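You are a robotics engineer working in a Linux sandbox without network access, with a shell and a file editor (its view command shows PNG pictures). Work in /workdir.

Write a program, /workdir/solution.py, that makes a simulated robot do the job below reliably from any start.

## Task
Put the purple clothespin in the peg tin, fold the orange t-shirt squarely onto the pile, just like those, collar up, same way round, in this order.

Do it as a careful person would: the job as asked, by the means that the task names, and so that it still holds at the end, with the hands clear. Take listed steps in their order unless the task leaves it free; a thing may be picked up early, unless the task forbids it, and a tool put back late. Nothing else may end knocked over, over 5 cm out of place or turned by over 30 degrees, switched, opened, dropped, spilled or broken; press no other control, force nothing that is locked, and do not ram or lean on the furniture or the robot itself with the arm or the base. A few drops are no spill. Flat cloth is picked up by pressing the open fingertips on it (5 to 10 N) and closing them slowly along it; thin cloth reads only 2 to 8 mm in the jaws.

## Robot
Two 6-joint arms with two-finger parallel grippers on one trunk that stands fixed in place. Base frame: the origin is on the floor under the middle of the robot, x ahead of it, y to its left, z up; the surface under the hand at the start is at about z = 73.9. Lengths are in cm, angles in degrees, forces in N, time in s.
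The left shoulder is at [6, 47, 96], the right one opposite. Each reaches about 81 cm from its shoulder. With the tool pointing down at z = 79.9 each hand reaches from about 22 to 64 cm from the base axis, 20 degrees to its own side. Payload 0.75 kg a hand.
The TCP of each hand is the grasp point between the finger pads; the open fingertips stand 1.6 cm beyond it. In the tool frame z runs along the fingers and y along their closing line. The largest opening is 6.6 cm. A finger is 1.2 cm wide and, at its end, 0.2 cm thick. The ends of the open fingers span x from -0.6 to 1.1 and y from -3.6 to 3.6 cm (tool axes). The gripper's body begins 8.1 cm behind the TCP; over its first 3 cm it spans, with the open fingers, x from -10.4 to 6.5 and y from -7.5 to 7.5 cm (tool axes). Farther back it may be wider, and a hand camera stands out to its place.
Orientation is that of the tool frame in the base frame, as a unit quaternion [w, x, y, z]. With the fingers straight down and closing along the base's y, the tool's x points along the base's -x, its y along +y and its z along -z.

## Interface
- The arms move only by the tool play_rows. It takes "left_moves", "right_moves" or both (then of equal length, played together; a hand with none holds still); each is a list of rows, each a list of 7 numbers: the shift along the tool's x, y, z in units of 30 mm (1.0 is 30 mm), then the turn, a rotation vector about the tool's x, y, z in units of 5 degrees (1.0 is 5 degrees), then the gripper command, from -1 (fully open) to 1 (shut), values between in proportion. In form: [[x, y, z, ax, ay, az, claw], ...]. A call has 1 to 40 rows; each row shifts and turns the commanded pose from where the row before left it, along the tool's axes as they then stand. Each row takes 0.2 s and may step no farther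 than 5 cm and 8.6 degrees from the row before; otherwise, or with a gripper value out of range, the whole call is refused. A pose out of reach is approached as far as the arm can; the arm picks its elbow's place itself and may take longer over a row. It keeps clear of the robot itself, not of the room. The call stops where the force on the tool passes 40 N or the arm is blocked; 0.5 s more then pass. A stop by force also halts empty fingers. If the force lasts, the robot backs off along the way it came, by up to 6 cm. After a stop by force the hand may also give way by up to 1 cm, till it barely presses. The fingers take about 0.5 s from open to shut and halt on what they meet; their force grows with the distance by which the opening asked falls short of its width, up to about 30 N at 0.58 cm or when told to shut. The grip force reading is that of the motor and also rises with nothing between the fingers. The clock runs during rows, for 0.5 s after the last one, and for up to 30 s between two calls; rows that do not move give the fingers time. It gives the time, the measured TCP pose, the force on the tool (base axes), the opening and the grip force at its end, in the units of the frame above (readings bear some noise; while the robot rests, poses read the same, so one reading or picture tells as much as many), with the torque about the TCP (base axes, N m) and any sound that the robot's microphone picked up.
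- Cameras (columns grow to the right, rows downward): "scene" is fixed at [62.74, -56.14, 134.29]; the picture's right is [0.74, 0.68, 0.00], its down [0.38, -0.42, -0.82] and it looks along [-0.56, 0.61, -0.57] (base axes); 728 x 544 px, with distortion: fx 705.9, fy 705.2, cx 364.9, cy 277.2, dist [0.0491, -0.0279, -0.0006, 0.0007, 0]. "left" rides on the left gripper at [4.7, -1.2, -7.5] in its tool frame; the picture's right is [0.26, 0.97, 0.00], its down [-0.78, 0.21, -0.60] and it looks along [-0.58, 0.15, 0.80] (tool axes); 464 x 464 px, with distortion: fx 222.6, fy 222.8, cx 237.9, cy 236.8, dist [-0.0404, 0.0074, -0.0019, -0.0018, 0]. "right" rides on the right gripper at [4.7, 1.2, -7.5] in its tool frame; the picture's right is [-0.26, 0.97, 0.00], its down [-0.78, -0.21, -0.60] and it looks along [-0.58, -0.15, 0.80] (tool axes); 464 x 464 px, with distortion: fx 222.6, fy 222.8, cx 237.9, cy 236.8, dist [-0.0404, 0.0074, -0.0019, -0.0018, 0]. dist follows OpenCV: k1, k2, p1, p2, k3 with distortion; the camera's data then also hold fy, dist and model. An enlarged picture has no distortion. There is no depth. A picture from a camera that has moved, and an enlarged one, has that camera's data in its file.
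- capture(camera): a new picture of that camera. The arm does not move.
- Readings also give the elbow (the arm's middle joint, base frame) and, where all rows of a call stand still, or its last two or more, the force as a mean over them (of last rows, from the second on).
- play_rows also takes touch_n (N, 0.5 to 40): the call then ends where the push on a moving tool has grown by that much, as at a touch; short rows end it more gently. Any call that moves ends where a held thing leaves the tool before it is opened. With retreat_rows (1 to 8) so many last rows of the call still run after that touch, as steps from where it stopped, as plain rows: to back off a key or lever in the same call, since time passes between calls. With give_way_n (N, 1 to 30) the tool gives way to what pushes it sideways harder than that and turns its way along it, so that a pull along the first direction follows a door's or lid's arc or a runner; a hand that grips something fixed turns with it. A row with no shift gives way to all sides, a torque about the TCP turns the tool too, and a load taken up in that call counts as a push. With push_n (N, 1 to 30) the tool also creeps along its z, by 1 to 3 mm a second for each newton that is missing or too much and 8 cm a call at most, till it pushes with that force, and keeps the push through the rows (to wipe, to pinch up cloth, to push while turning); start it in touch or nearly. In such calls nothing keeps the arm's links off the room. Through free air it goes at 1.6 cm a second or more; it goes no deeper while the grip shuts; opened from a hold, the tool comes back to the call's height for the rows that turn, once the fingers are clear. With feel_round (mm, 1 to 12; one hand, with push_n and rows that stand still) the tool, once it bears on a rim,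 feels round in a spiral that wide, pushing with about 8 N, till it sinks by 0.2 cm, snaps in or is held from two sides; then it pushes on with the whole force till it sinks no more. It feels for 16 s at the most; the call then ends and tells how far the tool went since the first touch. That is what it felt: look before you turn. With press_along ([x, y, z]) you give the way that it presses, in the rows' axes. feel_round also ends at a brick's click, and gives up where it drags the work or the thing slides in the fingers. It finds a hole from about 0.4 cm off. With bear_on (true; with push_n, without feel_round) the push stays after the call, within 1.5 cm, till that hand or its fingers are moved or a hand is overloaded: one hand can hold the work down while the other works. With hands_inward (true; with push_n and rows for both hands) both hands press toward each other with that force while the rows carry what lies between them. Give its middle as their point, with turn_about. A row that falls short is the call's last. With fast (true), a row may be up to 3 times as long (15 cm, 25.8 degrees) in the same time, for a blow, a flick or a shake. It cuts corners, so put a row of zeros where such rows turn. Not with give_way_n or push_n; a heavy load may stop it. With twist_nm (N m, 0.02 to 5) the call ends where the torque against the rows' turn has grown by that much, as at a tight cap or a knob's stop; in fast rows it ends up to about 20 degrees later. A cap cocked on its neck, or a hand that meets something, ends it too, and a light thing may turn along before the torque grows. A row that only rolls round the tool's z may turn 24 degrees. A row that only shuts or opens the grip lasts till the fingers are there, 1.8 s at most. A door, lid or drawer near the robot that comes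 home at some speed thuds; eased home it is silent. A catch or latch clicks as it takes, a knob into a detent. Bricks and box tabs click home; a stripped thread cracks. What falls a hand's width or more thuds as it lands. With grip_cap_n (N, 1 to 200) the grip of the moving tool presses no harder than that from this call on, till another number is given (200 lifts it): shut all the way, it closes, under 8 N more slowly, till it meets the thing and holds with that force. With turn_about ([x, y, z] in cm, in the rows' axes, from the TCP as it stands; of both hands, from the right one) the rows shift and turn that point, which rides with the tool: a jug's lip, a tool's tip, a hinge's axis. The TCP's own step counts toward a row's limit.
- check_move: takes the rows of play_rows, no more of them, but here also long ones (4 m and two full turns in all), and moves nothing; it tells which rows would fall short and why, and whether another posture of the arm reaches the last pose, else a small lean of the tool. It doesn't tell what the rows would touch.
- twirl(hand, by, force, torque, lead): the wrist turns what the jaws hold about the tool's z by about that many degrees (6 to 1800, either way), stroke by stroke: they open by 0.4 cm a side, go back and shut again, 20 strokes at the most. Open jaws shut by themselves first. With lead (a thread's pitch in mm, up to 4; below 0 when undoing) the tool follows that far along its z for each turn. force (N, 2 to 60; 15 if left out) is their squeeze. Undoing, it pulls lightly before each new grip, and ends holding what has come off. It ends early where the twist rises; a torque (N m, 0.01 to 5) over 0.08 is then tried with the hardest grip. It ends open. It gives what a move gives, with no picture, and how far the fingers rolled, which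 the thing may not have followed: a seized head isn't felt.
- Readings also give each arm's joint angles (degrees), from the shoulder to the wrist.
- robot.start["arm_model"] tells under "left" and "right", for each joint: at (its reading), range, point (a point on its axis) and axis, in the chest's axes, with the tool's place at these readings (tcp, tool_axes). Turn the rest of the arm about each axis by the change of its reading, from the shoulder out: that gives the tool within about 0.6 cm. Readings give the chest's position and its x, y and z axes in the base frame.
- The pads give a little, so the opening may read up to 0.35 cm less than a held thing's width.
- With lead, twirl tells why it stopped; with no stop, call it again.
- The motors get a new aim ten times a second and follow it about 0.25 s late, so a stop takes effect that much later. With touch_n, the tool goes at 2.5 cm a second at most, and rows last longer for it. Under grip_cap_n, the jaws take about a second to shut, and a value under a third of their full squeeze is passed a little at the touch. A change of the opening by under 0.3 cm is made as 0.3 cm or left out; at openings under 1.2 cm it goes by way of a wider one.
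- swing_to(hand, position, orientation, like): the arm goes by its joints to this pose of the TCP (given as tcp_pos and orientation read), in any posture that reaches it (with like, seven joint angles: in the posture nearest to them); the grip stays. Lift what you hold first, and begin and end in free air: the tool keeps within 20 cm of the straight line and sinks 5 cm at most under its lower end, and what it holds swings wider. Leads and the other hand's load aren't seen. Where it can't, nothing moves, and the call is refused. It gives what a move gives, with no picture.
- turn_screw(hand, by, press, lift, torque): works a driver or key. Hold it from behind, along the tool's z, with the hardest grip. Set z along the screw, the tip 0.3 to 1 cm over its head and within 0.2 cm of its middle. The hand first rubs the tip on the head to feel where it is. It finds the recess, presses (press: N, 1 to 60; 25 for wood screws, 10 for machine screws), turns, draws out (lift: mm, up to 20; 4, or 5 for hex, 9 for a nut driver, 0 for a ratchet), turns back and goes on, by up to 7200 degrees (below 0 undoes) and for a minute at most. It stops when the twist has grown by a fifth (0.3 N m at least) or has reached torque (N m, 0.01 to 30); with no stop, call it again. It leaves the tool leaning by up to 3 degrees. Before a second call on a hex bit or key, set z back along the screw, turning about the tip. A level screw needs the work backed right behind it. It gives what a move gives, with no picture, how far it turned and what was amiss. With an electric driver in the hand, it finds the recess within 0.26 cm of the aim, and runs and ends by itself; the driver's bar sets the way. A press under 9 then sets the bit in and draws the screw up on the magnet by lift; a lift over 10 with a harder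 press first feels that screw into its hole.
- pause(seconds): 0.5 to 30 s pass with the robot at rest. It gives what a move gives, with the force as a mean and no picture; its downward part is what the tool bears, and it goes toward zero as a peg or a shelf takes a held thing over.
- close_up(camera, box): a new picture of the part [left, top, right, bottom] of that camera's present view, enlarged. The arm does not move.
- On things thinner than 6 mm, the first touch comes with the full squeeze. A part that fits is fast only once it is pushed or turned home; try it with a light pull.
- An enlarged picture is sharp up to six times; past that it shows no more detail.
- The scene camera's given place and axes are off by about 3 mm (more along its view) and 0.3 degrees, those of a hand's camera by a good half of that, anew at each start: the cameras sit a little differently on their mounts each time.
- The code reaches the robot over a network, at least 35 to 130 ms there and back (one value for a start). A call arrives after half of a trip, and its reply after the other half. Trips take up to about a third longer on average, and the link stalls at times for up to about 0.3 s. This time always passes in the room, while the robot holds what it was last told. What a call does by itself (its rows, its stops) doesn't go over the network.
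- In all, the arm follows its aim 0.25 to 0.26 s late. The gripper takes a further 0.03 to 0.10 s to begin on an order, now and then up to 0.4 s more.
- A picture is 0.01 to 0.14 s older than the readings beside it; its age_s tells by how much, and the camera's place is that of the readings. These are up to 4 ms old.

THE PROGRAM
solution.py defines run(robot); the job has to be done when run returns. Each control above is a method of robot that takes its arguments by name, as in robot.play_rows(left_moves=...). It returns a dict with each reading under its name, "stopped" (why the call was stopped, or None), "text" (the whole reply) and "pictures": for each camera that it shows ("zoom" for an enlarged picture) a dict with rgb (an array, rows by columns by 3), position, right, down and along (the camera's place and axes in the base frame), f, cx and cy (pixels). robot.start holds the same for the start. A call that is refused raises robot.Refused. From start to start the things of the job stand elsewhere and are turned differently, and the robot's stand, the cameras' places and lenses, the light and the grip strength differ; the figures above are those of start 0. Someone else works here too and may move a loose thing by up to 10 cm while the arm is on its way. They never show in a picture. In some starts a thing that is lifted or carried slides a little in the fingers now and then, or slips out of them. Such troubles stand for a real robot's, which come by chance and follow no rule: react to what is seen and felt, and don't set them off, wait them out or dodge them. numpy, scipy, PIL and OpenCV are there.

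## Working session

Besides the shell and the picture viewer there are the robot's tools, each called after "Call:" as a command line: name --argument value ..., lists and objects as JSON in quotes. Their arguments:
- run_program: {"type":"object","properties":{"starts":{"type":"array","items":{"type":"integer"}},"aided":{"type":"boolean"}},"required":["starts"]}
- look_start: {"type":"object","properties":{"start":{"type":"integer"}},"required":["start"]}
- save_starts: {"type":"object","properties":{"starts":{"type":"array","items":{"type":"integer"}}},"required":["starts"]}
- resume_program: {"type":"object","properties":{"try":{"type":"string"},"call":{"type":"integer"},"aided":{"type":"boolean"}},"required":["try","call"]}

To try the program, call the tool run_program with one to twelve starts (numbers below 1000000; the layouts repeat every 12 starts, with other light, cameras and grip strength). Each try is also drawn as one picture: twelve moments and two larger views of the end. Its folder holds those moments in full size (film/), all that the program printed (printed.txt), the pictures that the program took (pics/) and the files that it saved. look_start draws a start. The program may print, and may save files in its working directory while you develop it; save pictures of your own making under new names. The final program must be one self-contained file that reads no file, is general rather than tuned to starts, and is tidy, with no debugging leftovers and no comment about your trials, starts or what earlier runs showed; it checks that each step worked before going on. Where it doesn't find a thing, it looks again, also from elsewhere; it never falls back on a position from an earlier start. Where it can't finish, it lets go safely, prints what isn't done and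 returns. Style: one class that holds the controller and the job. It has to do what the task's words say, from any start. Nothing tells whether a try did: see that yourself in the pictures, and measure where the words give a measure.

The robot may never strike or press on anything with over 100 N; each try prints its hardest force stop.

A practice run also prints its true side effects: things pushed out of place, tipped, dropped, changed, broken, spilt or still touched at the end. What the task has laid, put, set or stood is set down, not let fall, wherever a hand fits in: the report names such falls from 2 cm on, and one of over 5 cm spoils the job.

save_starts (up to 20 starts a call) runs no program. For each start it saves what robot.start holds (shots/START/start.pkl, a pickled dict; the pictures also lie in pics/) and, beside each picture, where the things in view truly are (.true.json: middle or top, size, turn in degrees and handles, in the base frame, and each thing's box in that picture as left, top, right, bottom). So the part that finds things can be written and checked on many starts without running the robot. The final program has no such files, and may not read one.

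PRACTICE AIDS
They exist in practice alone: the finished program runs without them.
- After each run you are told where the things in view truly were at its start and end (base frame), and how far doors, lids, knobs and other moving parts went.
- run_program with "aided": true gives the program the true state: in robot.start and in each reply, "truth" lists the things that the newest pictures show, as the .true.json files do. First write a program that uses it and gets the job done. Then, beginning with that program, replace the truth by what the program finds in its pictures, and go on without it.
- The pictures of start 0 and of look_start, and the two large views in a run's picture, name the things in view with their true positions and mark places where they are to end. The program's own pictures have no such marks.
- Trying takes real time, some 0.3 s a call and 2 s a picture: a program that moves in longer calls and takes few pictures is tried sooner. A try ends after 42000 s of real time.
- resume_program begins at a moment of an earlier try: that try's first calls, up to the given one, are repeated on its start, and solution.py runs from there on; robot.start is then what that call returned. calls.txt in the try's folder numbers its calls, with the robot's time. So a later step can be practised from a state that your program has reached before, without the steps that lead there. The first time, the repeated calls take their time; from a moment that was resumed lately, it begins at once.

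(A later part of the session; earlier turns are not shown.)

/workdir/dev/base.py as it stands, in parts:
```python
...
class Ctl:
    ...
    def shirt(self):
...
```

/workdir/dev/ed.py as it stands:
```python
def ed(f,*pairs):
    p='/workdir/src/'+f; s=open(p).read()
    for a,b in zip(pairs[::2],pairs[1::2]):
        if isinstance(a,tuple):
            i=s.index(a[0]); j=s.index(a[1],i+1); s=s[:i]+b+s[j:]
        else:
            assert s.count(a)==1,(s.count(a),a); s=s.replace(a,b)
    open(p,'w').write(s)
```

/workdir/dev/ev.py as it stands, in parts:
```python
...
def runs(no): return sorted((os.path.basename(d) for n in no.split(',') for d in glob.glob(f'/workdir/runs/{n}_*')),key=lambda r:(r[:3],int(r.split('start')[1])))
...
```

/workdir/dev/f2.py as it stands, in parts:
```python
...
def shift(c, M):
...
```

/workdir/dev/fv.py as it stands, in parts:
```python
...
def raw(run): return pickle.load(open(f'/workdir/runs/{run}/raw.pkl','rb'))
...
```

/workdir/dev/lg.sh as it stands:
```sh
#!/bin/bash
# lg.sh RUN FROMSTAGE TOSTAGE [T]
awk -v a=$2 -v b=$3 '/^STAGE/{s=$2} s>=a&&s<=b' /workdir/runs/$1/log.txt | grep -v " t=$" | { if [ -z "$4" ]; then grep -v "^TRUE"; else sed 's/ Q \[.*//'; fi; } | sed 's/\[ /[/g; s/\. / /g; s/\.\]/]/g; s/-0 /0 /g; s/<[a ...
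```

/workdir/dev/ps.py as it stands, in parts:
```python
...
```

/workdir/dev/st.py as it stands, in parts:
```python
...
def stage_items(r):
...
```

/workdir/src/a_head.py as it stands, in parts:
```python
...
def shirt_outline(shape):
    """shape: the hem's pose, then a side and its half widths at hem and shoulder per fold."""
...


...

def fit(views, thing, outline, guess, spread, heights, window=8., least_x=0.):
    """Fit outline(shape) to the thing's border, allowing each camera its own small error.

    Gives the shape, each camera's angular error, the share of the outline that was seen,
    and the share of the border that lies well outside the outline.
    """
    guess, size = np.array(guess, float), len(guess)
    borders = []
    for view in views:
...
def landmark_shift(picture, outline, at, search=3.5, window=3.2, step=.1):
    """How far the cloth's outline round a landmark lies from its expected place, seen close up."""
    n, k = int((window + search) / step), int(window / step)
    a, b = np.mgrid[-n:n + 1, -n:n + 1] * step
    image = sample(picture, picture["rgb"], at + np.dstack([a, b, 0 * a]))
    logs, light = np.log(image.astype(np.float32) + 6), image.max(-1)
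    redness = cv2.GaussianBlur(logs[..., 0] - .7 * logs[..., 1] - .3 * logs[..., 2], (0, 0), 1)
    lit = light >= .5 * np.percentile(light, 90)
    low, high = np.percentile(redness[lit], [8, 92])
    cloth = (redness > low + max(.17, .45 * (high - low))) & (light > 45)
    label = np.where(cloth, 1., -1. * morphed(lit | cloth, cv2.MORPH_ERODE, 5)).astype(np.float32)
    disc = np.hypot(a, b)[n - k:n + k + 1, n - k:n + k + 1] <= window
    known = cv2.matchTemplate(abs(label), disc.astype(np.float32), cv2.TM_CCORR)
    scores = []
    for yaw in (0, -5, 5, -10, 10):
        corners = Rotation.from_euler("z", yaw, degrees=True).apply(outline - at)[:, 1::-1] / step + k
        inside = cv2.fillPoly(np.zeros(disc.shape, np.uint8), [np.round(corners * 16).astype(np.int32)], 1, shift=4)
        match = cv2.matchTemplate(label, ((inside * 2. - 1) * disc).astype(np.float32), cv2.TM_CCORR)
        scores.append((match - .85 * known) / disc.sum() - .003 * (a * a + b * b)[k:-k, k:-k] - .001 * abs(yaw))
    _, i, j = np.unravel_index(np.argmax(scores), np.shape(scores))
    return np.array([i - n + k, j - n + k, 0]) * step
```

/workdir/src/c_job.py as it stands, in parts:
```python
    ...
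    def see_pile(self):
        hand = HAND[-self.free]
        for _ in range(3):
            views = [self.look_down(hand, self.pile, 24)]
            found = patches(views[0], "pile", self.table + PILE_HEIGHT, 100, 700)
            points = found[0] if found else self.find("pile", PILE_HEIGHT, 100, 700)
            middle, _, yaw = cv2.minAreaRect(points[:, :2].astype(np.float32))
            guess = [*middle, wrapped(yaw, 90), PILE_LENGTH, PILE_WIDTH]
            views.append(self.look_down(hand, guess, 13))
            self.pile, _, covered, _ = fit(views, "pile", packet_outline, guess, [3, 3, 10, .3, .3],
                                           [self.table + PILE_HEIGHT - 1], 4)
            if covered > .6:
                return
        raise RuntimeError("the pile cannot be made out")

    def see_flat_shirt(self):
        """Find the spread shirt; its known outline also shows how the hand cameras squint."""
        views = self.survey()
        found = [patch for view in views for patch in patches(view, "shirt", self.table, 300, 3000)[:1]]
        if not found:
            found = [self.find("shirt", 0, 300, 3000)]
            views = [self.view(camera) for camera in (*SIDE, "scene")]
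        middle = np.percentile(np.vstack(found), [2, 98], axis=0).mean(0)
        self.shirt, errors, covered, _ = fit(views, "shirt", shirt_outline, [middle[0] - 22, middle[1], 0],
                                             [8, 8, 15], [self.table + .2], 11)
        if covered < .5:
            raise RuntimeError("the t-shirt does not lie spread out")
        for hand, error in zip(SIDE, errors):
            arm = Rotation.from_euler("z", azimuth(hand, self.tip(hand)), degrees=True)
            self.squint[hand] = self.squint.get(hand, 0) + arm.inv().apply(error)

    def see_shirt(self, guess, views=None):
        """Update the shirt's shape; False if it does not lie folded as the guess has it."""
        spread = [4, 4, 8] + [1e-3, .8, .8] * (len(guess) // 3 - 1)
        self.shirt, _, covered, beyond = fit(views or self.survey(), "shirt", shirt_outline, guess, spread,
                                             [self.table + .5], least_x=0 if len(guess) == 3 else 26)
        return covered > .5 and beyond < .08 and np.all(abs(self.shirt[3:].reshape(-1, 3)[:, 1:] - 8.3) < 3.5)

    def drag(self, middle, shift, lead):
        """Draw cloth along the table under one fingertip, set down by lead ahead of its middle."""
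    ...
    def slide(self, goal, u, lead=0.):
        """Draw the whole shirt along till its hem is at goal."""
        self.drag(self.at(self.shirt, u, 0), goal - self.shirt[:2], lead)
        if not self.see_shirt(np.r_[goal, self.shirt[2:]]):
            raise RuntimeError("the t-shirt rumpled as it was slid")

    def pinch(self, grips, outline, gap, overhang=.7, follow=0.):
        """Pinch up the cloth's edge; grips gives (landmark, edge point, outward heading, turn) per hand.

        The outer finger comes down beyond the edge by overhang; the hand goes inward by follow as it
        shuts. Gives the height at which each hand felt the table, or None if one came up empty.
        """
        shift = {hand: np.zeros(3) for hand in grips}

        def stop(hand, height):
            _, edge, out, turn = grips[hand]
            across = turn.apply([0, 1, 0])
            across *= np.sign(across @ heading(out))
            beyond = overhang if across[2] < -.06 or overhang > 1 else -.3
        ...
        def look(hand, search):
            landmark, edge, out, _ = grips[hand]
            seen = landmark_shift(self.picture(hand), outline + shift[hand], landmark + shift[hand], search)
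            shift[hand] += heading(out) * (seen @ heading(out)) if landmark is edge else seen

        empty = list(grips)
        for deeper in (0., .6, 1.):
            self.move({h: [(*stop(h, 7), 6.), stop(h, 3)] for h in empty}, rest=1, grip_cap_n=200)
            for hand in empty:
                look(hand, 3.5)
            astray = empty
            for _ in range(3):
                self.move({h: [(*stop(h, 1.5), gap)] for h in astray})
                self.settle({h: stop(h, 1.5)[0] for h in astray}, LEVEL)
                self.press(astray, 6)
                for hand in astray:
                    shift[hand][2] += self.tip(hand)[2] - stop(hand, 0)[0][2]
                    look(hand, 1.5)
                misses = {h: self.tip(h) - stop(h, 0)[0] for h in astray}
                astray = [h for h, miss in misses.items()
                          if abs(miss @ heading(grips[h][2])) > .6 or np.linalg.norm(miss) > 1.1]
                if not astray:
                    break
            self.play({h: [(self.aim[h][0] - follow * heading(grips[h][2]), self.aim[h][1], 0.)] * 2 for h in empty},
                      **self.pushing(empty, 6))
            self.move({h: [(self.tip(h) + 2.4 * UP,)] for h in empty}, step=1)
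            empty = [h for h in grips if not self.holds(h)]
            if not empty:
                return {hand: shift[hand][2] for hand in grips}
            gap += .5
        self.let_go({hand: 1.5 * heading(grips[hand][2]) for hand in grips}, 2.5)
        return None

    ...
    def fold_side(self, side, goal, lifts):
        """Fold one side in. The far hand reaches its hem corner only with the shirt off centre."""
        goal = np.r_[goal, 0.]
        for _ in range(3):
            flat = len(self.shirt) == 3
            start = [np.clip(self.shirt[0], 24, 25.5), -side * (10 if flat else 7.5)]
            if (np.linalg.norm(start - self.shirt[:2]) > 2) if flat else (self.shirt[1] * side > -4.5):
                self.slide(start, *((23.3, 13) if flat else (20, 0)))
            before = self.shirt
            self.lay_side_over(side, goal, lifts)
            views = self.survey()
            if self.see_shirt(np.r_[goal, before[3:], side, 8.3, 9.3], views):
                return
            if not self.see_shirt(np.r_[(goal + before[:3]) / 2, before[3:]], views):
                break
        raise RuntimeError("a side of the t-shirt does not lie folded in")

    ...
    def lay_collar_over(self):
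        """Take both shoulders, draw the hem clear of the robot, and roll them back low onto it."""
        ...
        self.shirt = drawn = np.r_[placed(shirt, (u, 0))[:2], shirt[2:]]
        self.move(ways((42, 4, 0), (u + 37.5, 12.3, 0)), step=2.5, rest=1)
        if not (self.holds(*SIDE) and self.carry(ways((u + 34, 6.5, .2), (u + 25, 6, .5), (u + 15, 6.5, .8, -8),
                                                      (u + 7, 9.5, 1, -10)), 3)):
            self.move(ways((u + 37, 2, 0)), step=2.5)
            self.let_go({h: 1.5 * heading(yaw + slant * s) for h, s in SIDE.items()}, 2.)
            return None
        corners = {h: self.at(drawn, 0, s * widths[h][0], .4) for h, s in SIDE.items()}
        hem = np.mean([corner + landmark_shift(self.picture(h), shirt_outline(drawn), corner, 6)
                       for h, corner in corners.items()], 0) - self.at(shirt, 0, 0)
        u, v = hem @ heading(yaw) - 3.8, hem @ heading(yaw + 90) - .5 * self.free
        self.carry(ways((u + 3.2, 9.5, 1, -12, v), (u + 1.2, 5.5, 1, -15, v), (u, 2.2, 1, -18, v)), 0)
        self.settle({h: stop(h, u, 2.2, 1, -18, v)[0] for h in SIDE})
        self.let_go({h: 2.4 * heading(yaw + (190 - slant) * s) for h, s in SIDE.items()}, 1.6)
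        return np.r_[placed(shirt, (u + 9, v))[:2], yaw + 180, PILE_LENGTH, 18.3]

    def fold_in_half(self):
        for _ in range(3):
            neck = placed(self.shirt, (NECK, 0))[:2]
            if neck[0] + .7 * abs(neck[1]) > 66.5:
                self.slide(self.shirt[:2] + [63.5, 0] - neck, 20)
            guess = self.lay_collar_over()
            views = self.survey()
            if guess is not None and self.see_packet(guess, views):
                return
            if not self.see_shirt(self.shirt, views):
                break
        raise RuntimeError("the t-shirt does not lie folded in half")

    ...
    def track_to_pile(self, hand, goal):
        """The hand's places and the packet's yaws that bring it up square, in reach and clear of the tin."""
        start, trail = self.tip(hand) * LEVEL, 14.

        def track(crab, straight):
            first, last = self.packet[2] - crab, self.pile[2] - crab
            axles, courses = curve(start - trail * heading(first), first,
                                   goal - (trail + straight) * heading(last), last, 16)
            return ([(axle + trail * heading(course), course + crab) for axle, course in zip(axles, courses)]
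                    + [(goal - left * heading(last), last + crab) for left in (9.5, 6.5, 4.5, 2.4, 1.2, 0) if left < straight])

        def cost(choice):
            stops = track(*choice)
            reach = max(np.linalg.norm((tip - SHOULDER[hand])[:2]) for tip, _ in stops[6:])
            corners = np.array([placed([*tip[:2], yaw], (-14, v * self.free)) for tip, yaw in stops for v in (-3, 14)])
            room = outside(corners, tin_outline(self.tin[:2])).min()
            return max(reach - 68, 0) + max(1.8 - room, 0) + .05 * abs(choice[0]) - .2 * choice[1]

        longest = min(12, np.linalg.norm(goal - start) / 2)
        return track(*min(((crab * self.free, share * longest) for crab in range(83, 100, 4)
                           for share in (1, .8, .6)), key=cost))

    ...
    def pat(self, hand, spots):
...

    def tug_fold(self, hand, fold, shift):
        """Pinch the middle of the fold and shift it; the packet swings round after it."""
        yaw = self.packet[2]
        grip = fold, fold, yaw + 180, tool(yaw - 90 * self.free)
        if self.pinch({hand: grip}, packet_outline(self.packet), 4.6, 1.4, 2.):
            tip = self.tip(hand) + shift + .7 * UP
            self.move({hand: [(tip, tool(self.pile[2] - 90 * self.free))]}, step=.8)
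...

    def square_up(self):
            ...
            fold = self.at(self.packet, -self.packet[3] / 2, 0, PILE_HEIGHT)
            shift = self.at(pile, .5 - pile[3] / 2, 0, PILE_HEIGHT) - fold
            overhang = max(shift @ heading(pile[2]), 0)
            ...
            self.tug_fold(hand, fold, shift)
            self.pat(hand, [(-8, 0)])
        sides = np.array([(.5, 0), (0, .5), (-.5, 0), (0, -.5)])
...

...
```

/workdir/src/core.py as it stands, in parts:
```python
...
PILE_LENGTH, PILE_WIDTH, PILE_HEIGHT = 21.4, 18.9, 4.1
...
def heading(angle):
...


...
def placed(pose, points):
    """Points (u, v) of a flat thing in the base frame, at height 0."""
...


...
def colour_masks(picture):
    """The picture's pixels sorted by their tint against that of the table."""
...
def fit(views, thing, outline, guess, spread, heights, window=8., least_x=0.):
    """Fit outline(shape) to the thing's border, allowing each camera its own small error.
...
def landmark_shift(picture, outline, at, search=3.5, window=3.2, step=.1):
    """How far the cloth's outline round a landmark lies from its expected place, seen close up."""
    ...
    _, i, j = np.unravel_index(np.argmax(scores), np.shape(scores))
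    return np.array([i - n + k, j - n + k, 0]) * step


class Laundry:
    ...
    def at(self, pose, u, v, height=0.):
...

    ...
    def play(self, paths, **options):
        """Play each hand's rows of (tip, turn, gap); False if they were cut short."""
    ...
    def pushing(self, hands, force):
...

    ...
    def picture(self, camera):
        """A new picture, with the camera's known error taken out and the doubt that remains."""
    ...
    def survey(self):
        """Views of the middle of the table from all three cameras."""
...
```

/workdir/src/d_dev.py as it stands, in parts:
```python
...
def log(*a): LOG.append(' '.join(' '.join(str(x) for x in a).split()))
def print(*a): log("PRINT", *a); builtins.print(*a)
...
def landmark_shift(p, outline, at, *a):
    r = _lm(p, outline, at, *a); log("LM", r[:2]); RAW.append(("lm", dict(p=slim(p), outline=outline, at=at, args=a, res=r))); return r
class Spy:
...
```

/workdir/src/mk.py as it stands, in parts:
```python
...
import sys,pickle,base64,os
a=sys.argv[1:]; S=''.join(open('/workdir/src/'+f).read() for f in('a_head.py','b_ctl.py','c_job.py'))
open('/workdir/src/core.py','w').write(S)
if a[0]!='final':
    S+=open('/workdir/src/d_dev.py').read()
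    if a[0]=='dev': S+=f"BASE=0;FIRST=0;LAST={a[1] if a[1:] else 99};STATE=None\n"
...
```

View /workdir/pics/a.png

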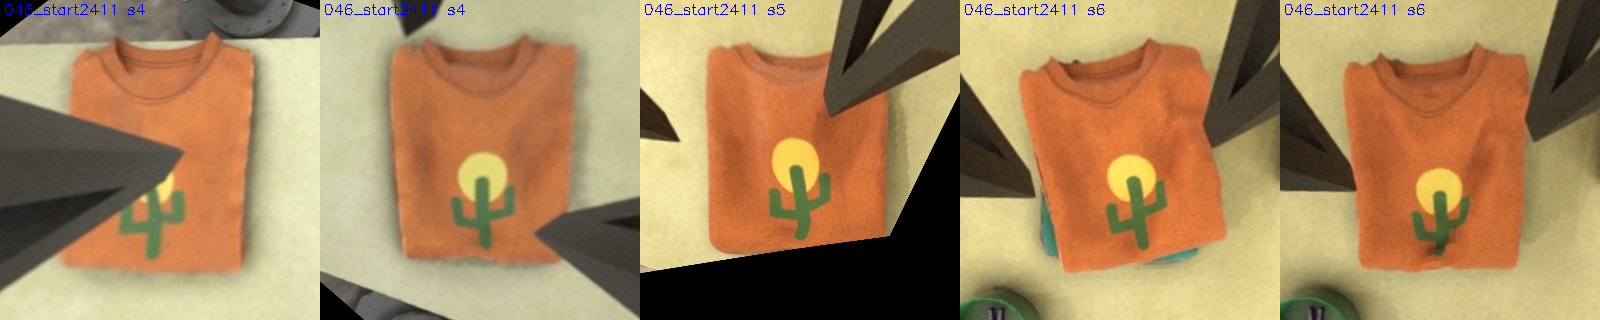

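```bash
cd /workdir/dev && grep -h "^181 \|^201 " ../runs/046_start2411/log.txt; python3 - <<'E'
from ev import *
W=dict((k,v) for k,v in raw('046_start2411') if isinstance(k,int))
for n in (181,201): print([l[:400] for l in W[n]['text'].split('\n') if 'reach' in l or 'joint' in l or 'row' in l.lower()])
E
python3 ps.py 045 | cut -c1-330
```

```text
181 tow_round<turn_packet t=214.0 | l [36.7 21.8 75.7] d=[ 1.8 10.2 -0.9] l=0 F=[ 1 0 -2] g=0.33/30
201 carry<tow_onto_pile t=248.4 | r [ 53.6 -54.9 84.5] d=[-1.2 5. 5.3] l=4 F=[-3 2 0] g=0.76/18
['left_joint angles: [39.2, 28.7, 0.0, 109.1, 0.6, 42.5, 103.8]', 'right_joint angles: [42.4, 10.9, 0.0, 87.3, -0.1, 82.3, 2.2]', "left joints allow a turn about the tool's z of: [280.0, -70.0]"]
['left_joint angles: [16.2, -8.1, 0.0, 109.2, 1.0, 78.8, 15.9]', 'right_joint angles: [-11.1, 32.8, 0.0, 80.7, 3.8, 68.0, -15.3]', "right joints allow a turn about the tool's z of: [190.0, -160.0]"]
2400 |0 1.22/12 .89 |1 S .29,.22 |2 .19,.22 |3 .26,.29 |4 .34 |5 .94 |6 .36 .36 PRINT Stopped because the t-shirt does not lie square on the pile. Not done: mak
2401 |0 1.22/13 1.22/13 |1 S .23,.20 |2 !!119press .17,.20 |3 .29,.32 |4 .32 |5 .96 |6
2402 |0 1.23/13 1.23/13 |1 S .17,.17 |2 .21,.24 |3 .32,.32 |4 .32 |5 .88 |6
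2403 |0 1.26/14 1.26/14 |1 S .19,.20 |2 .19,.15 |3 .27,.31 !!138pinchc |4 .36 |5 1.16 |6 .37 .37 PRINT Stopped because the t-shirt does not lie square on the pile. Not done: mak
2404 |0 1.29/13 1.26/13 |1 S .20,.20 |2 .22,.44/3 |3 .26,.26 |4 .33 |5 .83/19 |6 .42 .35 PRINT Stopped because the t-shirt does not lie square on the pile. Not done: mak
2405 |0 1.26/14 1.26/12 |1 S .22,.22 |2 .17,.50/3 |3 .25,.22 |4 .31 |5 .67 |6 .36 .36 PRINT Stopped because the t-shirt does not lie square on the pile. Not done: mak
2406 |0 1.22/12 1.18/13 |1 S .22,.22 |2 .19,.00/18 .24 |3 .26,.24 |4 .90/9 |5 .99 |6
2407 |0 1.25/12 1.20/14 |1 S .20,.21 |2 .20,.00 .59/4 |3 .25,.29 |4 .49 |5 .91 |6
2408 |0 1.24/14 1.24/15 |1 S .00,.22 .23 |2 .23,.28 |3 .26,.35 |4 .26 |5 .98 |6
2409 |0 1.19/13 1.26/11 |1 S .28,.17 |2 .21,.42/5 |3 .28,.21 |4 .32 |5 .88 |6
2410 |0 1.27/15 1.27/14 |1 S .00,.22 .22 |2 .20,.13 |3 .22,.28 |4 .29 |5 .95 |6 .29 .34 PRINT Stopped because the t-shirt does not lie square on the pile. Not done: mak
2411 |0 1.19/13 1.22/12 |1 S .20,.20 |2 .20,.46/8 |3 .23,.36 |4 .00 .00 .00 .00 .00 .00 .00 .00 .00 PRINT Stopped because the folded t-shirt could not be turned round. Not done: tu
```

```bash
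cd /workdir/dev && python3 - <<'E'
from ed import ed
ed('c_job.py',
", overhang=.7, follow=0.):",", overhang=.7):",
"""        The outer finger comes down beyond the edge by overhang; the hand goes inward by follow as it
        shuts. Gives the height at which each hand felt""","""        Gives the height at which each hand felt""",
"""            self.play({h: [(self.aim[h][0] - follow * heading(grips[h][2]), self.aim[h][1], 0.)] * 2 for h in empty},
                      **self.pushing(empty, 6))
""","""            self.play({h: [(*self.aim[h], 0.)] * 2 for h in empty}, **self.pushing(empty, 6))
""",
"4.6, 1.4, 2.):","4.6, 1.4):",
"range(83, 100, 4)","range(85, 98, 4)",
("            shift = self.at(pile, .5 - pile[3] / 2","            self.pat(hand, [(-8, 0)])"),
"""            miss = fold - self.at(pile, -PILE_LENGTH / 2, 0)
            short, aside = miss @ heading(pile[2]), miss @ heading(pile[2] + 90)
            if not (tidy and tugs_left) or (short < 1.5 and abs(aside) < 1.1 + max(-short, 0)):
                break
            self.tug_fold(hand, fold, -placed((0, 0, pile[2]), (max(short - 1.4, 0), aside)))
""",
'''"""Pinch the middle of the fold and shift it; the packet swings round after it."""''',
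'''"""Shift the fold, so that the packet swings round; pinching alone draws it out by a centimetre."""''',
)
E
for s in 00 01 02 03 04 05 06 07 08 09 10 11; do ./lg.sh 045_start24$s 0 0 | grep "press" | head -1 | cut -c1-60; done;  ./lg.sh 045_start2406 0 0 | cut -c1-120 | head -60
```

```text
14 press t=9.8 | l [25 35.9 76.1] d=[0.7 -0.1 -0.3] l=10 F=[
14 press t=10.3 | l [29.4 25.3 75.6] d=[0 -0.8 -0.8] l=1 F=[
13 press t=7.3 | l [38.4 26.2 75.4] d=[0.3 -0.6 -1 ] l=1 F=[
14 press t=10.9 | l [31.5 37.6 75.7] d=[0.5 0 -0.7] l=1 F=[0
14 press t=11.2 | l [36.6 35.4 75.5] d=[0.2 -0.6 -0.9] l=1 F
13 press t=10.2 | l [25.9 36.8 75.9] d=[0.3 -0.2 -0.5] l=6 F
13 press t=9.4 | l [44.3 34.1 75.2] d=[0.1 -0.3 -1.2] l=1 F=
14 press t=10.0 | l [35.1 31.6 75.5] d=[0.2 -0.5 -0.9] l=1 F
14 press t=11.7 | l [28.2 46.4 76 ] d=[0.5 -0.3 -0.4] l=1 F=
14 press t=9.2 | l [38.5 24.8 75.3] d=[0.3 -0.2 -1.1] l=1 F=
14 press t=8.9 | l [29.3 18.9 75.5] d=[0.4 -0.6 -0.9] l=1 F=
14 press t=9.7 | l [52.7 23.9 75.2] d=[0.2 -0.3 -1.3] l=1 F=
STAGE 0 put_peg_away call 0 table 73.9 squint w=0
7 park t=2.9 | r [36 -37.7 99.7] d=[0 0.3 -0.2] l=1 F=[1 1 2] g=6.59/0
8 pick_peg t=5.2 | l [44.4 36 84.1] d=[-0.1 -0.5 0.2] l=1 F=[0 1 0] g=6.59/0
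10 pick_peg t=6.5 | l [44.2 34.1 78.2] d=[0.2 -0.3 0.3] l=1 F=[0 1 1] g=6.59/0
12 pick_peg t=7.9 | l [44.3 34.1 76.4] d=[0.1 -0.2 0 ] l=1 F=[0 0 1] g=4.19/0
13 press t=9.4 | l [44.3 34.1 75.2] d=[0.1 -0.3 -1.2] l=1 F=[-1 0 1] g=4.19/0
14 press t=10.6 | l [44.4 34.1 74.7] d=[0.2 -0.2 0 ] l=1 F=[-2 1 5] g=4.22/0
15 ease_off t=11.4 | l [44.4 34.2 74.7] d=[0.1 -0.2 0 ] l=1 F=[1 0 2] g=4.18/0
16 ease_off t=12.2 | l [44.2 34.2 74.7] d=[0 -0.2 -0.3] l=1 F=[1 0 -1] g=4.19/0
17 ease_off t=12.9 | l [43.9 34.2 74.7] d=[-0.3 -0.1 -0.6] l=1 F=[1 0 -1] g=4.19/0
18 ease_off t=13.7 | l [43.9 34.2 75 ] d=[-0.3 -0.1 -0.6] l=1 F=[2 1 -1] g=4.19/0
19 pick_peg t=16.5 | l [43.9 34.2 75.1] d=[-0.3 -0.1 -0.6] l=1 F=[1 0 0] g=1.22/12
20 rise t=17.4 | l [43.6 34.3 82.8] d=[-0.6 -0.1 -0.9] l=1 F=[0 0 -1] g=1.22/13
21 pass_peg_on t=19.8 | l [35.7 0.1 82.1] d=[-0.3 0.1 0.4] l=0 F=[-2 3 0] g=1.22/13
22 set_peg_down t=21.2 | l [36 -0.4 77.2] d=[0 -0.4 0.5] l=0 F=[0 0 1] g=1.22/12
23 settle t=21.9 | l [35.7 0.1 76.3] d=[-0.3 -0.2 -0.7] l=0 F=[2 -2 0] g=1.22/12
24 press t=23.5 | l [35.8 -0.1 75.7] d=[-0.1 -0.5 -1.2] l=1 F=[0 0 0] g=1.22/13
25 press t=24.7 | l [35.9 -0.2 75.2] d=[-0.1 -0.6 0 ] l=1 F=[-2 0 5] g=1.22/13
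26 set_peg_down t=25.9 | l [35.8 -0.1 74.9] d=[-0.1 -0.5 -0.4] l=0 F=[1 -1 0] g=2.8/0
27 rise t=27.0 | l [35.5 0.4 82.5] d=[-0.5 0 -2.1] l=1 F=[0 0 -1] g=2.82/0
28 rise t=27.8 | l [35.5 0.3 84.1] d=[-0.4 0 -0.5] l=2 F=[0 1 -1] g=2.82/0
29 park t=30.6 | l [35.8 37.9 101.5] d=[-0.2 -0.1 0.9] l=1 F=[2 -1 0] g=6.59/0
30 pick_peg t=33.5 | r [36.1 -0.3 84.7] d=[0.1 -0.3 0.1] l=0 F=[-3 -4 1] g=6.59/0
32 pick_peg t=34.8 | r [35.1 0.3 79.2] d=[0.5 0.1 0.6] l=0 F=[-1 1 2] g=6.59/0
34 pick_peg t=35.7 | r [35.2 0.2 77.3] d=[0 0.3 0.2] l=1 F=[0 0 1] g=4.19/0
35 press t=37.3 | r [35.2 0.3 75.8] d=[0 0.3 -1.4] l=1 F=[0 0 1] g=4.19/0
36 press t=38.5 | r [35.2 0.4 75.3] d=[0 0.5 0.1] l=1 F=[-1 -1 5] g=4.19/0
37 ease_off t=39.2 | r [35.2 0.4 75.3] d=[0 0.4 0 ] l=1 F=[0 0 5] g=4.19/0
38 ease_off t=40.0 | r [35.2 0.3 75.4] d=[0 0.4 -0.3] l=1 F=[1 2 5] g=4.22/0
39 ease_off t=40.8 | r [35.1 0.2 75.4] d=[-0.1 0.2 -0.6] l=0 F=[0 2 4] g=4.22/0
40 ease_off t=41.5 | r [35.1 0.1 75.4] d=[-0.1 0.1 -0.9] l=0 F=[2 2 2] g=4.21/0
41 ease_off t=42.3 | r [35 0 75.4] d=[-0.2 0 -0.9] l=0 F=[1 3 1] g=4.21/0
42 ease_off t=43.1 | r [35 -0.1 75.5] d=[-0.2 -0.1 -0.8] l=1 F=[1 4 -1] g=4.21/0
43 ease_off t=43.8 | r [34.9 -0.3 75.5] d=[-0.3 -0.3 -0.9] l=1 F=[1 2 -1] g=4.21/0
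44 ease_off t=44.6 | r [34.8 -0.4 75.7] d=[-0.4 -0.3 -0.6] l=1 F=[2 2 -1] g=4.19/0
45 pick_peg t=47.4 | r [34.8 -0.5 75.7] d=[-0.4 -0.4 -0.6] l=2 F=[-1 0 0] g=1.18/13
46 rise t=48.3 | r [34.9 -0.4 83.3] d=[-0.3 -0.4 -0.9] l=2 F=[1 1 -1] g=1.18/13
47 lay_peg_in_tin t=50.9 | r [24.1 -31.9 85.6] d=[0.1 0.3 0.9] l=15 F=[1 1 0] g=1.18/13
FIT tin [23.6 -32.5] cov 0.61 out 0.00 guess [22.2 -32.6]
49 lay_peg_in_tin t=51.9 | r [23.8 -32.4 82.4] d=[0.2 0.1 0.7] l=14 F=[0 1 0] g=1.18/13
50 set_peg_down t=53.2 | r [24.1 -32.2 77.8] d=[0.5 0.3 0.2] l=14 F=[1 0 1] g=1.18/13
51 settle t=54.0 | r [23.5 -32.5 77.5] d=[0.3 0.3 -0.1] l=15 F=[0 2 0] g=1.18/14
52 press t=55.6 | r [23.6 -32.4 77.1] d=[0.5 0.4 -0.5] l=14 F=[0 1 1] g=1.18/13
53 press t=56.7 | r [23.6 -32.4 76.8] d=[0.5 0.4 0.2] l=14 F=[1 1 1] g=1.18/13
54 press t=57.9 | r [23.6 -32.4 76.5] d=[0.5 0.4 0.2] l=14 F=[0 0 3] g=1.18/13
55 press t=59.1 | r [23.6 -32.4 76.4] d=[0.5 0.4 0.4] l=14 F=[0 0 4] g=1.18/13
56 set_peg_down t=60.2 | r [23.2 -32.7 76.5] d=[0.1 0.1 0 ] l=16 F=[0 1 -2] g=2.78/0
57 rise t=61.4 | r [22.9 -32.8 84.9] d=[-0.3 -0.1 -0.3] l=16 F=[0 -1 -1] g=2.78/0
FIT tin [23.7 -32.6] cov 0.78 out 0.00 guess [23.9 -33 ]
```

```bash
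cd /workdir && python3 src/mk.py dev && cd dev && cat > x17.py <<'E'
from st import *
import inspect
from multiprocessing import Pool
src=inspect.getsource(core.landmark_shift).replace("    return np.array([i - n + k, j - n + k, 0]) * step","    return np.array([i - n + k, j - n + k, 0]) * step, np.max(scores), known[i,j]/disc.sum()")
exec(src,core.__dict__)
def f(r):
    o=[]; rng=np.random.default_rng(0)
    for s,I in stage_items(r).items():
        for k,v in I:
            if k=='lm' and v['args'][0]>2:
                p=dec(v['p']); d,sc,kn=core.landmark_shift(p,v['outline'],v['at'],*v['args'])
                e=core.heading(rng.uniform(0,360))*rng.uniform(5.5,10); _,sc2,_=core.landmark_shift(p,v['outline']+e,v['at']+e,*v['args'])
                o.append((s,v['args'][0],sc,kn,np.linalg.norm(d),sc2))
    return o
with Pool(6) as P: A=np.array(sum(P.map(f,runs('043,045')),[]))
np.set_printoptions(precision=2)
for s,a in sorted(set(map(tuple,A[:,:2]))):
    B=A[(A[:,0]==s)&(A[:,1]==a)]; print(s,a,len(B),'score',np.percentile(B[:,2],[0,5,50,100]),'known',np.percentile(B[:,3],[0,50]),'d',np.percentile(B[:,4],[50,95,100]),'wrong',np.percentile(B[:,5],[25,50,75,95]))
E
python3 x17.py
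```

```text
1.0 3.5 52 score [0.09 0.1  0.12 0.14] known [0.79 0.98] d [1.15 2.18 3.58] wrong [-0.15 -0.05 -0.02  0.06]
2.0 3.5 51 score [0.07 0.08 0.12 0.14] known [0.58 0.97] d [0.76 1.68 2.12] wrong [-0.01 -0.    0.02  0.05]
3.0 3.5 49 score [0.07 0.08 0.1  0.13] known [0.58 0.82] d [1.06 1.87 2.06] wrong [-0.02 -0.01  0.    0.02]
3.0 5.0 48 score [0.03 0.04 0.1  0.13] known [0.51 0.85] d [2.21 4.1  4.61] wrong [0.01 0.02 0.03 0.1 ]
4.0 3.5 32 score [0.1  0.11 0.13 0.14] known [0.86 0.96] d [0.86 1.88 2.69] wrong [-0.12 -0.07  0.08  0.1 ]
6.0 3.5 10 score [0.1  0.1  0.12 0.13] known [0.86 0.95] d [1.33 2.84 2.94] wrong [-0.05  0.03  0.11  0.13]
```

```bash
cd /workdir/dev && nproc && cat > x18.py <<'E'
from st import *
from multiprocessing import Pool
def f(r):
    o=[]; rng=np.random.default_rng(int(r[-4:]))
    for s,I in stage_items(r).items():
        for k,v in I:
            if k=='fit' and v['thing']=='shirt' and len(v['args'])==2 and s<6:
                V=[dec(w) for w in v['views']]; V=[{**w,**core.colour_masks(w)} for w in V]; ol=getattr(core,v['outline']); g=np.array(v['guess'],float); x=v['res'][0]
                e=np.zeros(len(g)); e[:2]=(core.heading(rng.uniform(0,360))*rng.uniform(7,10))[:2]; row=[s]
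                for gg,w in ((g,13),(g+e,8),(g+e,13)):
                    y,_,c,b=core.fit(V,'shirt',ol,gg,*v['args'],window=w,**v['kw']); row+=[np.linalg.norm(y[:2]-x[:2]),c,b]
                o.append(row)
    return o
with Pool(4) as P: A=np.array(sum(P.map(f,runs('045')),[]))
np.set_printoptions(precision=2)
for s in sorted(set(A[:,0])):
    B=A[A[:,0]==s]; print(s,len(B),*[f"| err {np.percentile(B[:,i],[50,90,100])} cov {B[:,i+1].min():.2f} out {B[:,i+2].max():.2f}" for i in (1,4,7)])
E
OMP_NUM_THREADS=1 timeout 570 python3 x18.py
```

```text
2
1.0 24 | err [0.02 0.04 0.04] cov 0.93 out 0.00 | err [0.17 0.53 1.07] cov 0.56 out 0.00 | err [0.06 0.09 0.11] cov 0.93 out 0.00
2.0 12 | err [0.02 0.03 0.04] cov 1.00 out 0.00 | err [ 0.18  7.74 11.71] cov 0.70 out 0.21 | err [0.16 0.2  0.22] cov 1.00 out 0.00
3.0 12 | err [0.01 0.02 0.02] cov 0.84 out 0.00 | err [0.24 0.6  0.8 ] cov 0.69 out 0.00 | err [0.06 0.07 0.08] cov 0.84 out 0.00
4.0 14 | err [0.01 0.07 0.21] cov 0.91 out 0.00 | err [0.17 0.62 1.32] cov 0.70 out 0.00 | err [0.07 0.14 0.27] cov 0.91 out 0.00
5.0 11 | err [0.01 0.01 0.01] cov 0.66 out 0.00 | err [0.43 0.96 1.58] cov 0.51 out 0.00 | err [0.15 0.9  0.96] cov 0.64 out 0.00
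```

```bash
cd /workdir/dev && python3 - <<'E'
from ed import ed
ed('a_head.py',"window=8., least_x","window=13., least_x",
'''    """How far the cloth's outline round a landmark lies from its expected place, seen close up."""''',
'''    """How far the cloth's outline round a landmark lies from its expected place, and whether it matches."""''',
"    return np.array([i - n + k, j - n + k, 0]) * step","    return np.array([i - n + k, j - n + k, 0]) * step, np.max(scores) > .02")
ed('c_job.py',
"[8, 8, 15], [self.table + .2], 11)","[8, 8, 15], [self.table + .2])",
("        self.drag(self.at(self.shirt, u, 0)","    def pinch("),
'''        for _ in range(3):
            before = self.shirt
            self.drag(self.at(before, u, 0), goal - before[:2], lead)
            views = self.survey()
            if not (self.see_shirt(np.r_[goal, before[2:]], views) or self.see_shirt(before, views)):
                break
            if np.linalg.norm(goal - self.shirt[:2]) < 3.5:
                return
        raise RuntimeError("the t-shirt could not be slid into reach")

''',
"def see_shirt(self, guess, views=None):","def see_shirt(self, guess, views):",
"fit(views or self.survey(), ","fit(views, ",
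"""            seen = landmark_shift(self.picture(hand), outline + shift[hand], landmark + shift[hand], search)
            shift[hand] += heading(out) * (seen @ heading(out)) if landmark is edge else seen
""","""            seen, matches = landmark_shift(self.picture(hand), outline + shift[hand], landmark + shift[hand], search)
            shift[hand] += heading(out) * (seen @ heading(out)) if landmark is edge else seen
            return matches
""",
"""            for hand in empty:
                look(hand, 3.5)
""","""            if not all([look(hand, 3.5) for hand in empty]) and not deeper:
                return None
""",
"or None if one came up empty.","or None if the edge was gone or not caught.",
"            if not self.see_shirt(np.r_[(goal + before[:3]) / 2, before[3:]], views):",
"            if not (self.see_shirt(before, views) or self.see_shirt(np.r_[goal, before[3:]], views)):",
"shirt_outline(drawn), corner, 6)","shirt_outline(drawn), corner, 6)[0]",
"""            guess = self.lay_collar_over()
            views = self.survey()
""","""            guess = self.lay_collar_over()
            views = self.survey()
""")
ed('d_dev.py','log("LM", r[:2])','log("LM", r[0][:2], "" if r[1] else "NOMATCH")')
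E
cd .. && python3 src/mk.py dev && cd dev && cat > x19.py <<'E'
from st import *
for r in runs('035,043,045'):
    F=[v for k,v in raw(r) if k=='fit']; v=F[-1]
    V=[dec(w) for w in v['views']]; V=[{**w,**core.colour_masks(w)} for w in V]; ol=getattr(core,v['outline']); x=v['res'][0]
    y,_,c,b=core.fit(V,'shirt',ol,v['guess'],*v['args'][:2],**v['kw']); print(f"{np.linalg.norm(y[:2]-x[:2]):.1f}/{b:.2f}",end=' ')
    S=[(np.linalg.norm(f['res'][0][:2]-np.array(f['guess'])[:2])) for f in F if f['outline']=='shirt_outline' and len(f['guess'])==3 and len(f['args'])==2]; print(np.round(S,1),end=' | ')
E
python3 x19.py; cd ..; cat src/x_dry.py; X=x_dry.py python3 src/mk.py dev && python3 dev/fake.py 7 | tail -5; grep -c . /tmp/log.txt; grep STAGE /tmp/log.txt | cut -c1-60
```

```text
0.0/0.00 [0.3] | 0.0/0.00 [0.7] | 0.0/0.00 [0.3] | 0.0/0.00 [] | 0.0/0.00 [1.] | 0.0/0.00 [0.3] | 0.0/0.00 [0.9] | 0.0/0.00 [0.3] | 0.0/0.01 [0.3] | 0.0/0.00 [1.] | 0.0/0.00 [0.1] | 0.0/0.00 [0.9] | 0.0/0.00 [0.6] | 0.0/0.00 [0.5] | 0.0/0.00 [1.1] | 0.0/0.00 [0.1] | 0.0/0.00 [1.2] | 0.0/0.00 [0.7] | 0.0/0.00 [0.4] | 0.0/0.00 [0.5] | 0.0/0.00 [0.] | 0.0/0.00 [0.4] | 0.0/0.00 [0.3] | 0.0/0.00 [1.] | 0.0/0.00 [0.2] | 0.0/0.00 [0.5] | 0.0/0.00 [0.7] | 0.0/0.00 [1.2] | Dev.holds = lambda s, *h, **k: True
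_sp = Laundry.see_pile
def see_pile(s): s.pile = np.array([48.7, -42.5, -3, 21.4, 18.9])
Dev.see_pile = see_pile
def see_flat(s): s.survey(); s.shirt = np.array([19.9, .7, -1.])
Dev.see_flat_shirt = see_flat
def see_shirt(s, guess, views=None): s.shirt = np.array(guess, float); views or s.survey(); return True
Dev.see_shirt = see_shirt
def see_packet(s, guess, views=None, h=0): s.packet = np.array(guess, float); return True
Dev.see_packet = see_packet
def peg(s): s.tin = np.array([25, -35., 0])
Dev.put_peg_away = peg
landmark_shift = lambda *a: np.zeros(3)
  File "/workdir/solution.py", line 657, in look
    seen, matches = landmark_shift(self.picture(hand), outline + shift[hand], landmark + shift[hand], search)
    ^^^^^^^^^^^^^
ValueError: too many values to unpack (expected 2)

29
STAGE 0 peg call 0 table 73.9 squint w=0
STAGE 1 fold_first_side call 0 table 73.9 squint w=0
```

```bash
cd /workdir && sed -i 's/lambda \*a: np.zeros(3)/lambda *a: (np.zeros(3), True)/' src/x_dry.py && sed -i 's/def see_packet(s, guess, views=None, h=0): s.packet = np.array(guess, float); return True/def see_packet(s, guess, views=None, h=0): s.packet = np.array(guess, float) + [0, 0, 8 * (h > 0), 0, 0]; return True/' src/x_dry.py && X=x_dry.py python3 src/mk.py dev && python3 dev/fake.py 7 | tail -5; grep STAGE /tmp/log.txt | cut -c1-60; grep "tug" /tmp/log.txt | cut -c1-100 | head -8; python3 src/mk.py dev
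```

```text
STAGE 0 peg call 0 table 73.9 squint w=0
STAGE 1 fold_first_side call 0 table 73.9 squint w=0
STAGE 2 fold_second_side call 36 table 73.9 squint w=0
STAGE 3 fold_in_half call 53 table 73.9 squint w=0
STAGE 4 turn_packet call 73 table 73.9 squint w=1
STAGE 5 stack_packet call 88 table 73.9 squint w=1
STAGE 6 square_up call 100 table 73.9 squint w=1
107 pinch<tug_fold t=0.0 | r [ 38.9 -43.4 81.2] d=[ 0. -0.1 0.2] l=0 F=[0 0 0] g=6.0/0
109 pinch<tug_fold t=0.0 | r [ 38.9 -43.4 79.7] d=[ 0. -0.1 0.2] l=0 F=[0 0 0] g=4.6/0
112 pinch<tug_fold t=0.0 | r [ 38.9 -43.4 79.7] d=[ 0. -0.1 0.6] l=0 F=[0 0 6] g=0.3/0
113 pinch<tug_fold t=0.0 | r [ 38.9 -43.5 82.7] d=[ 0. -0.1 0.6] l=0 F=[0 0 0] g=0.3/0
114 tug_fold<square_up t=0.0 | r [ 39. -42.1 83.6] d=[ 0. -0.1 0.2] l=0 F=[0 0 0] g=0.3/0
115 let_go<tug_fold t=0.0 | r [ 37.9 -42.2 87.6] d=[ 0. -0.1 0.2] l=0 F=[0 0 0] g=2.5/0
122 pinch<tug_fold t=0.0 | r [ 38.9 -43.4 81.2] d=[ 0. -0.1 0.2] l=0 F=[0 0 0] g=6.0/0
124 pinch<tug_fold t=0.0 | r [ 38.9 -43.4 79.7] d=[ 0. -0.1 0.2] l=0 F=[0 0 0] g=4.6/0
```

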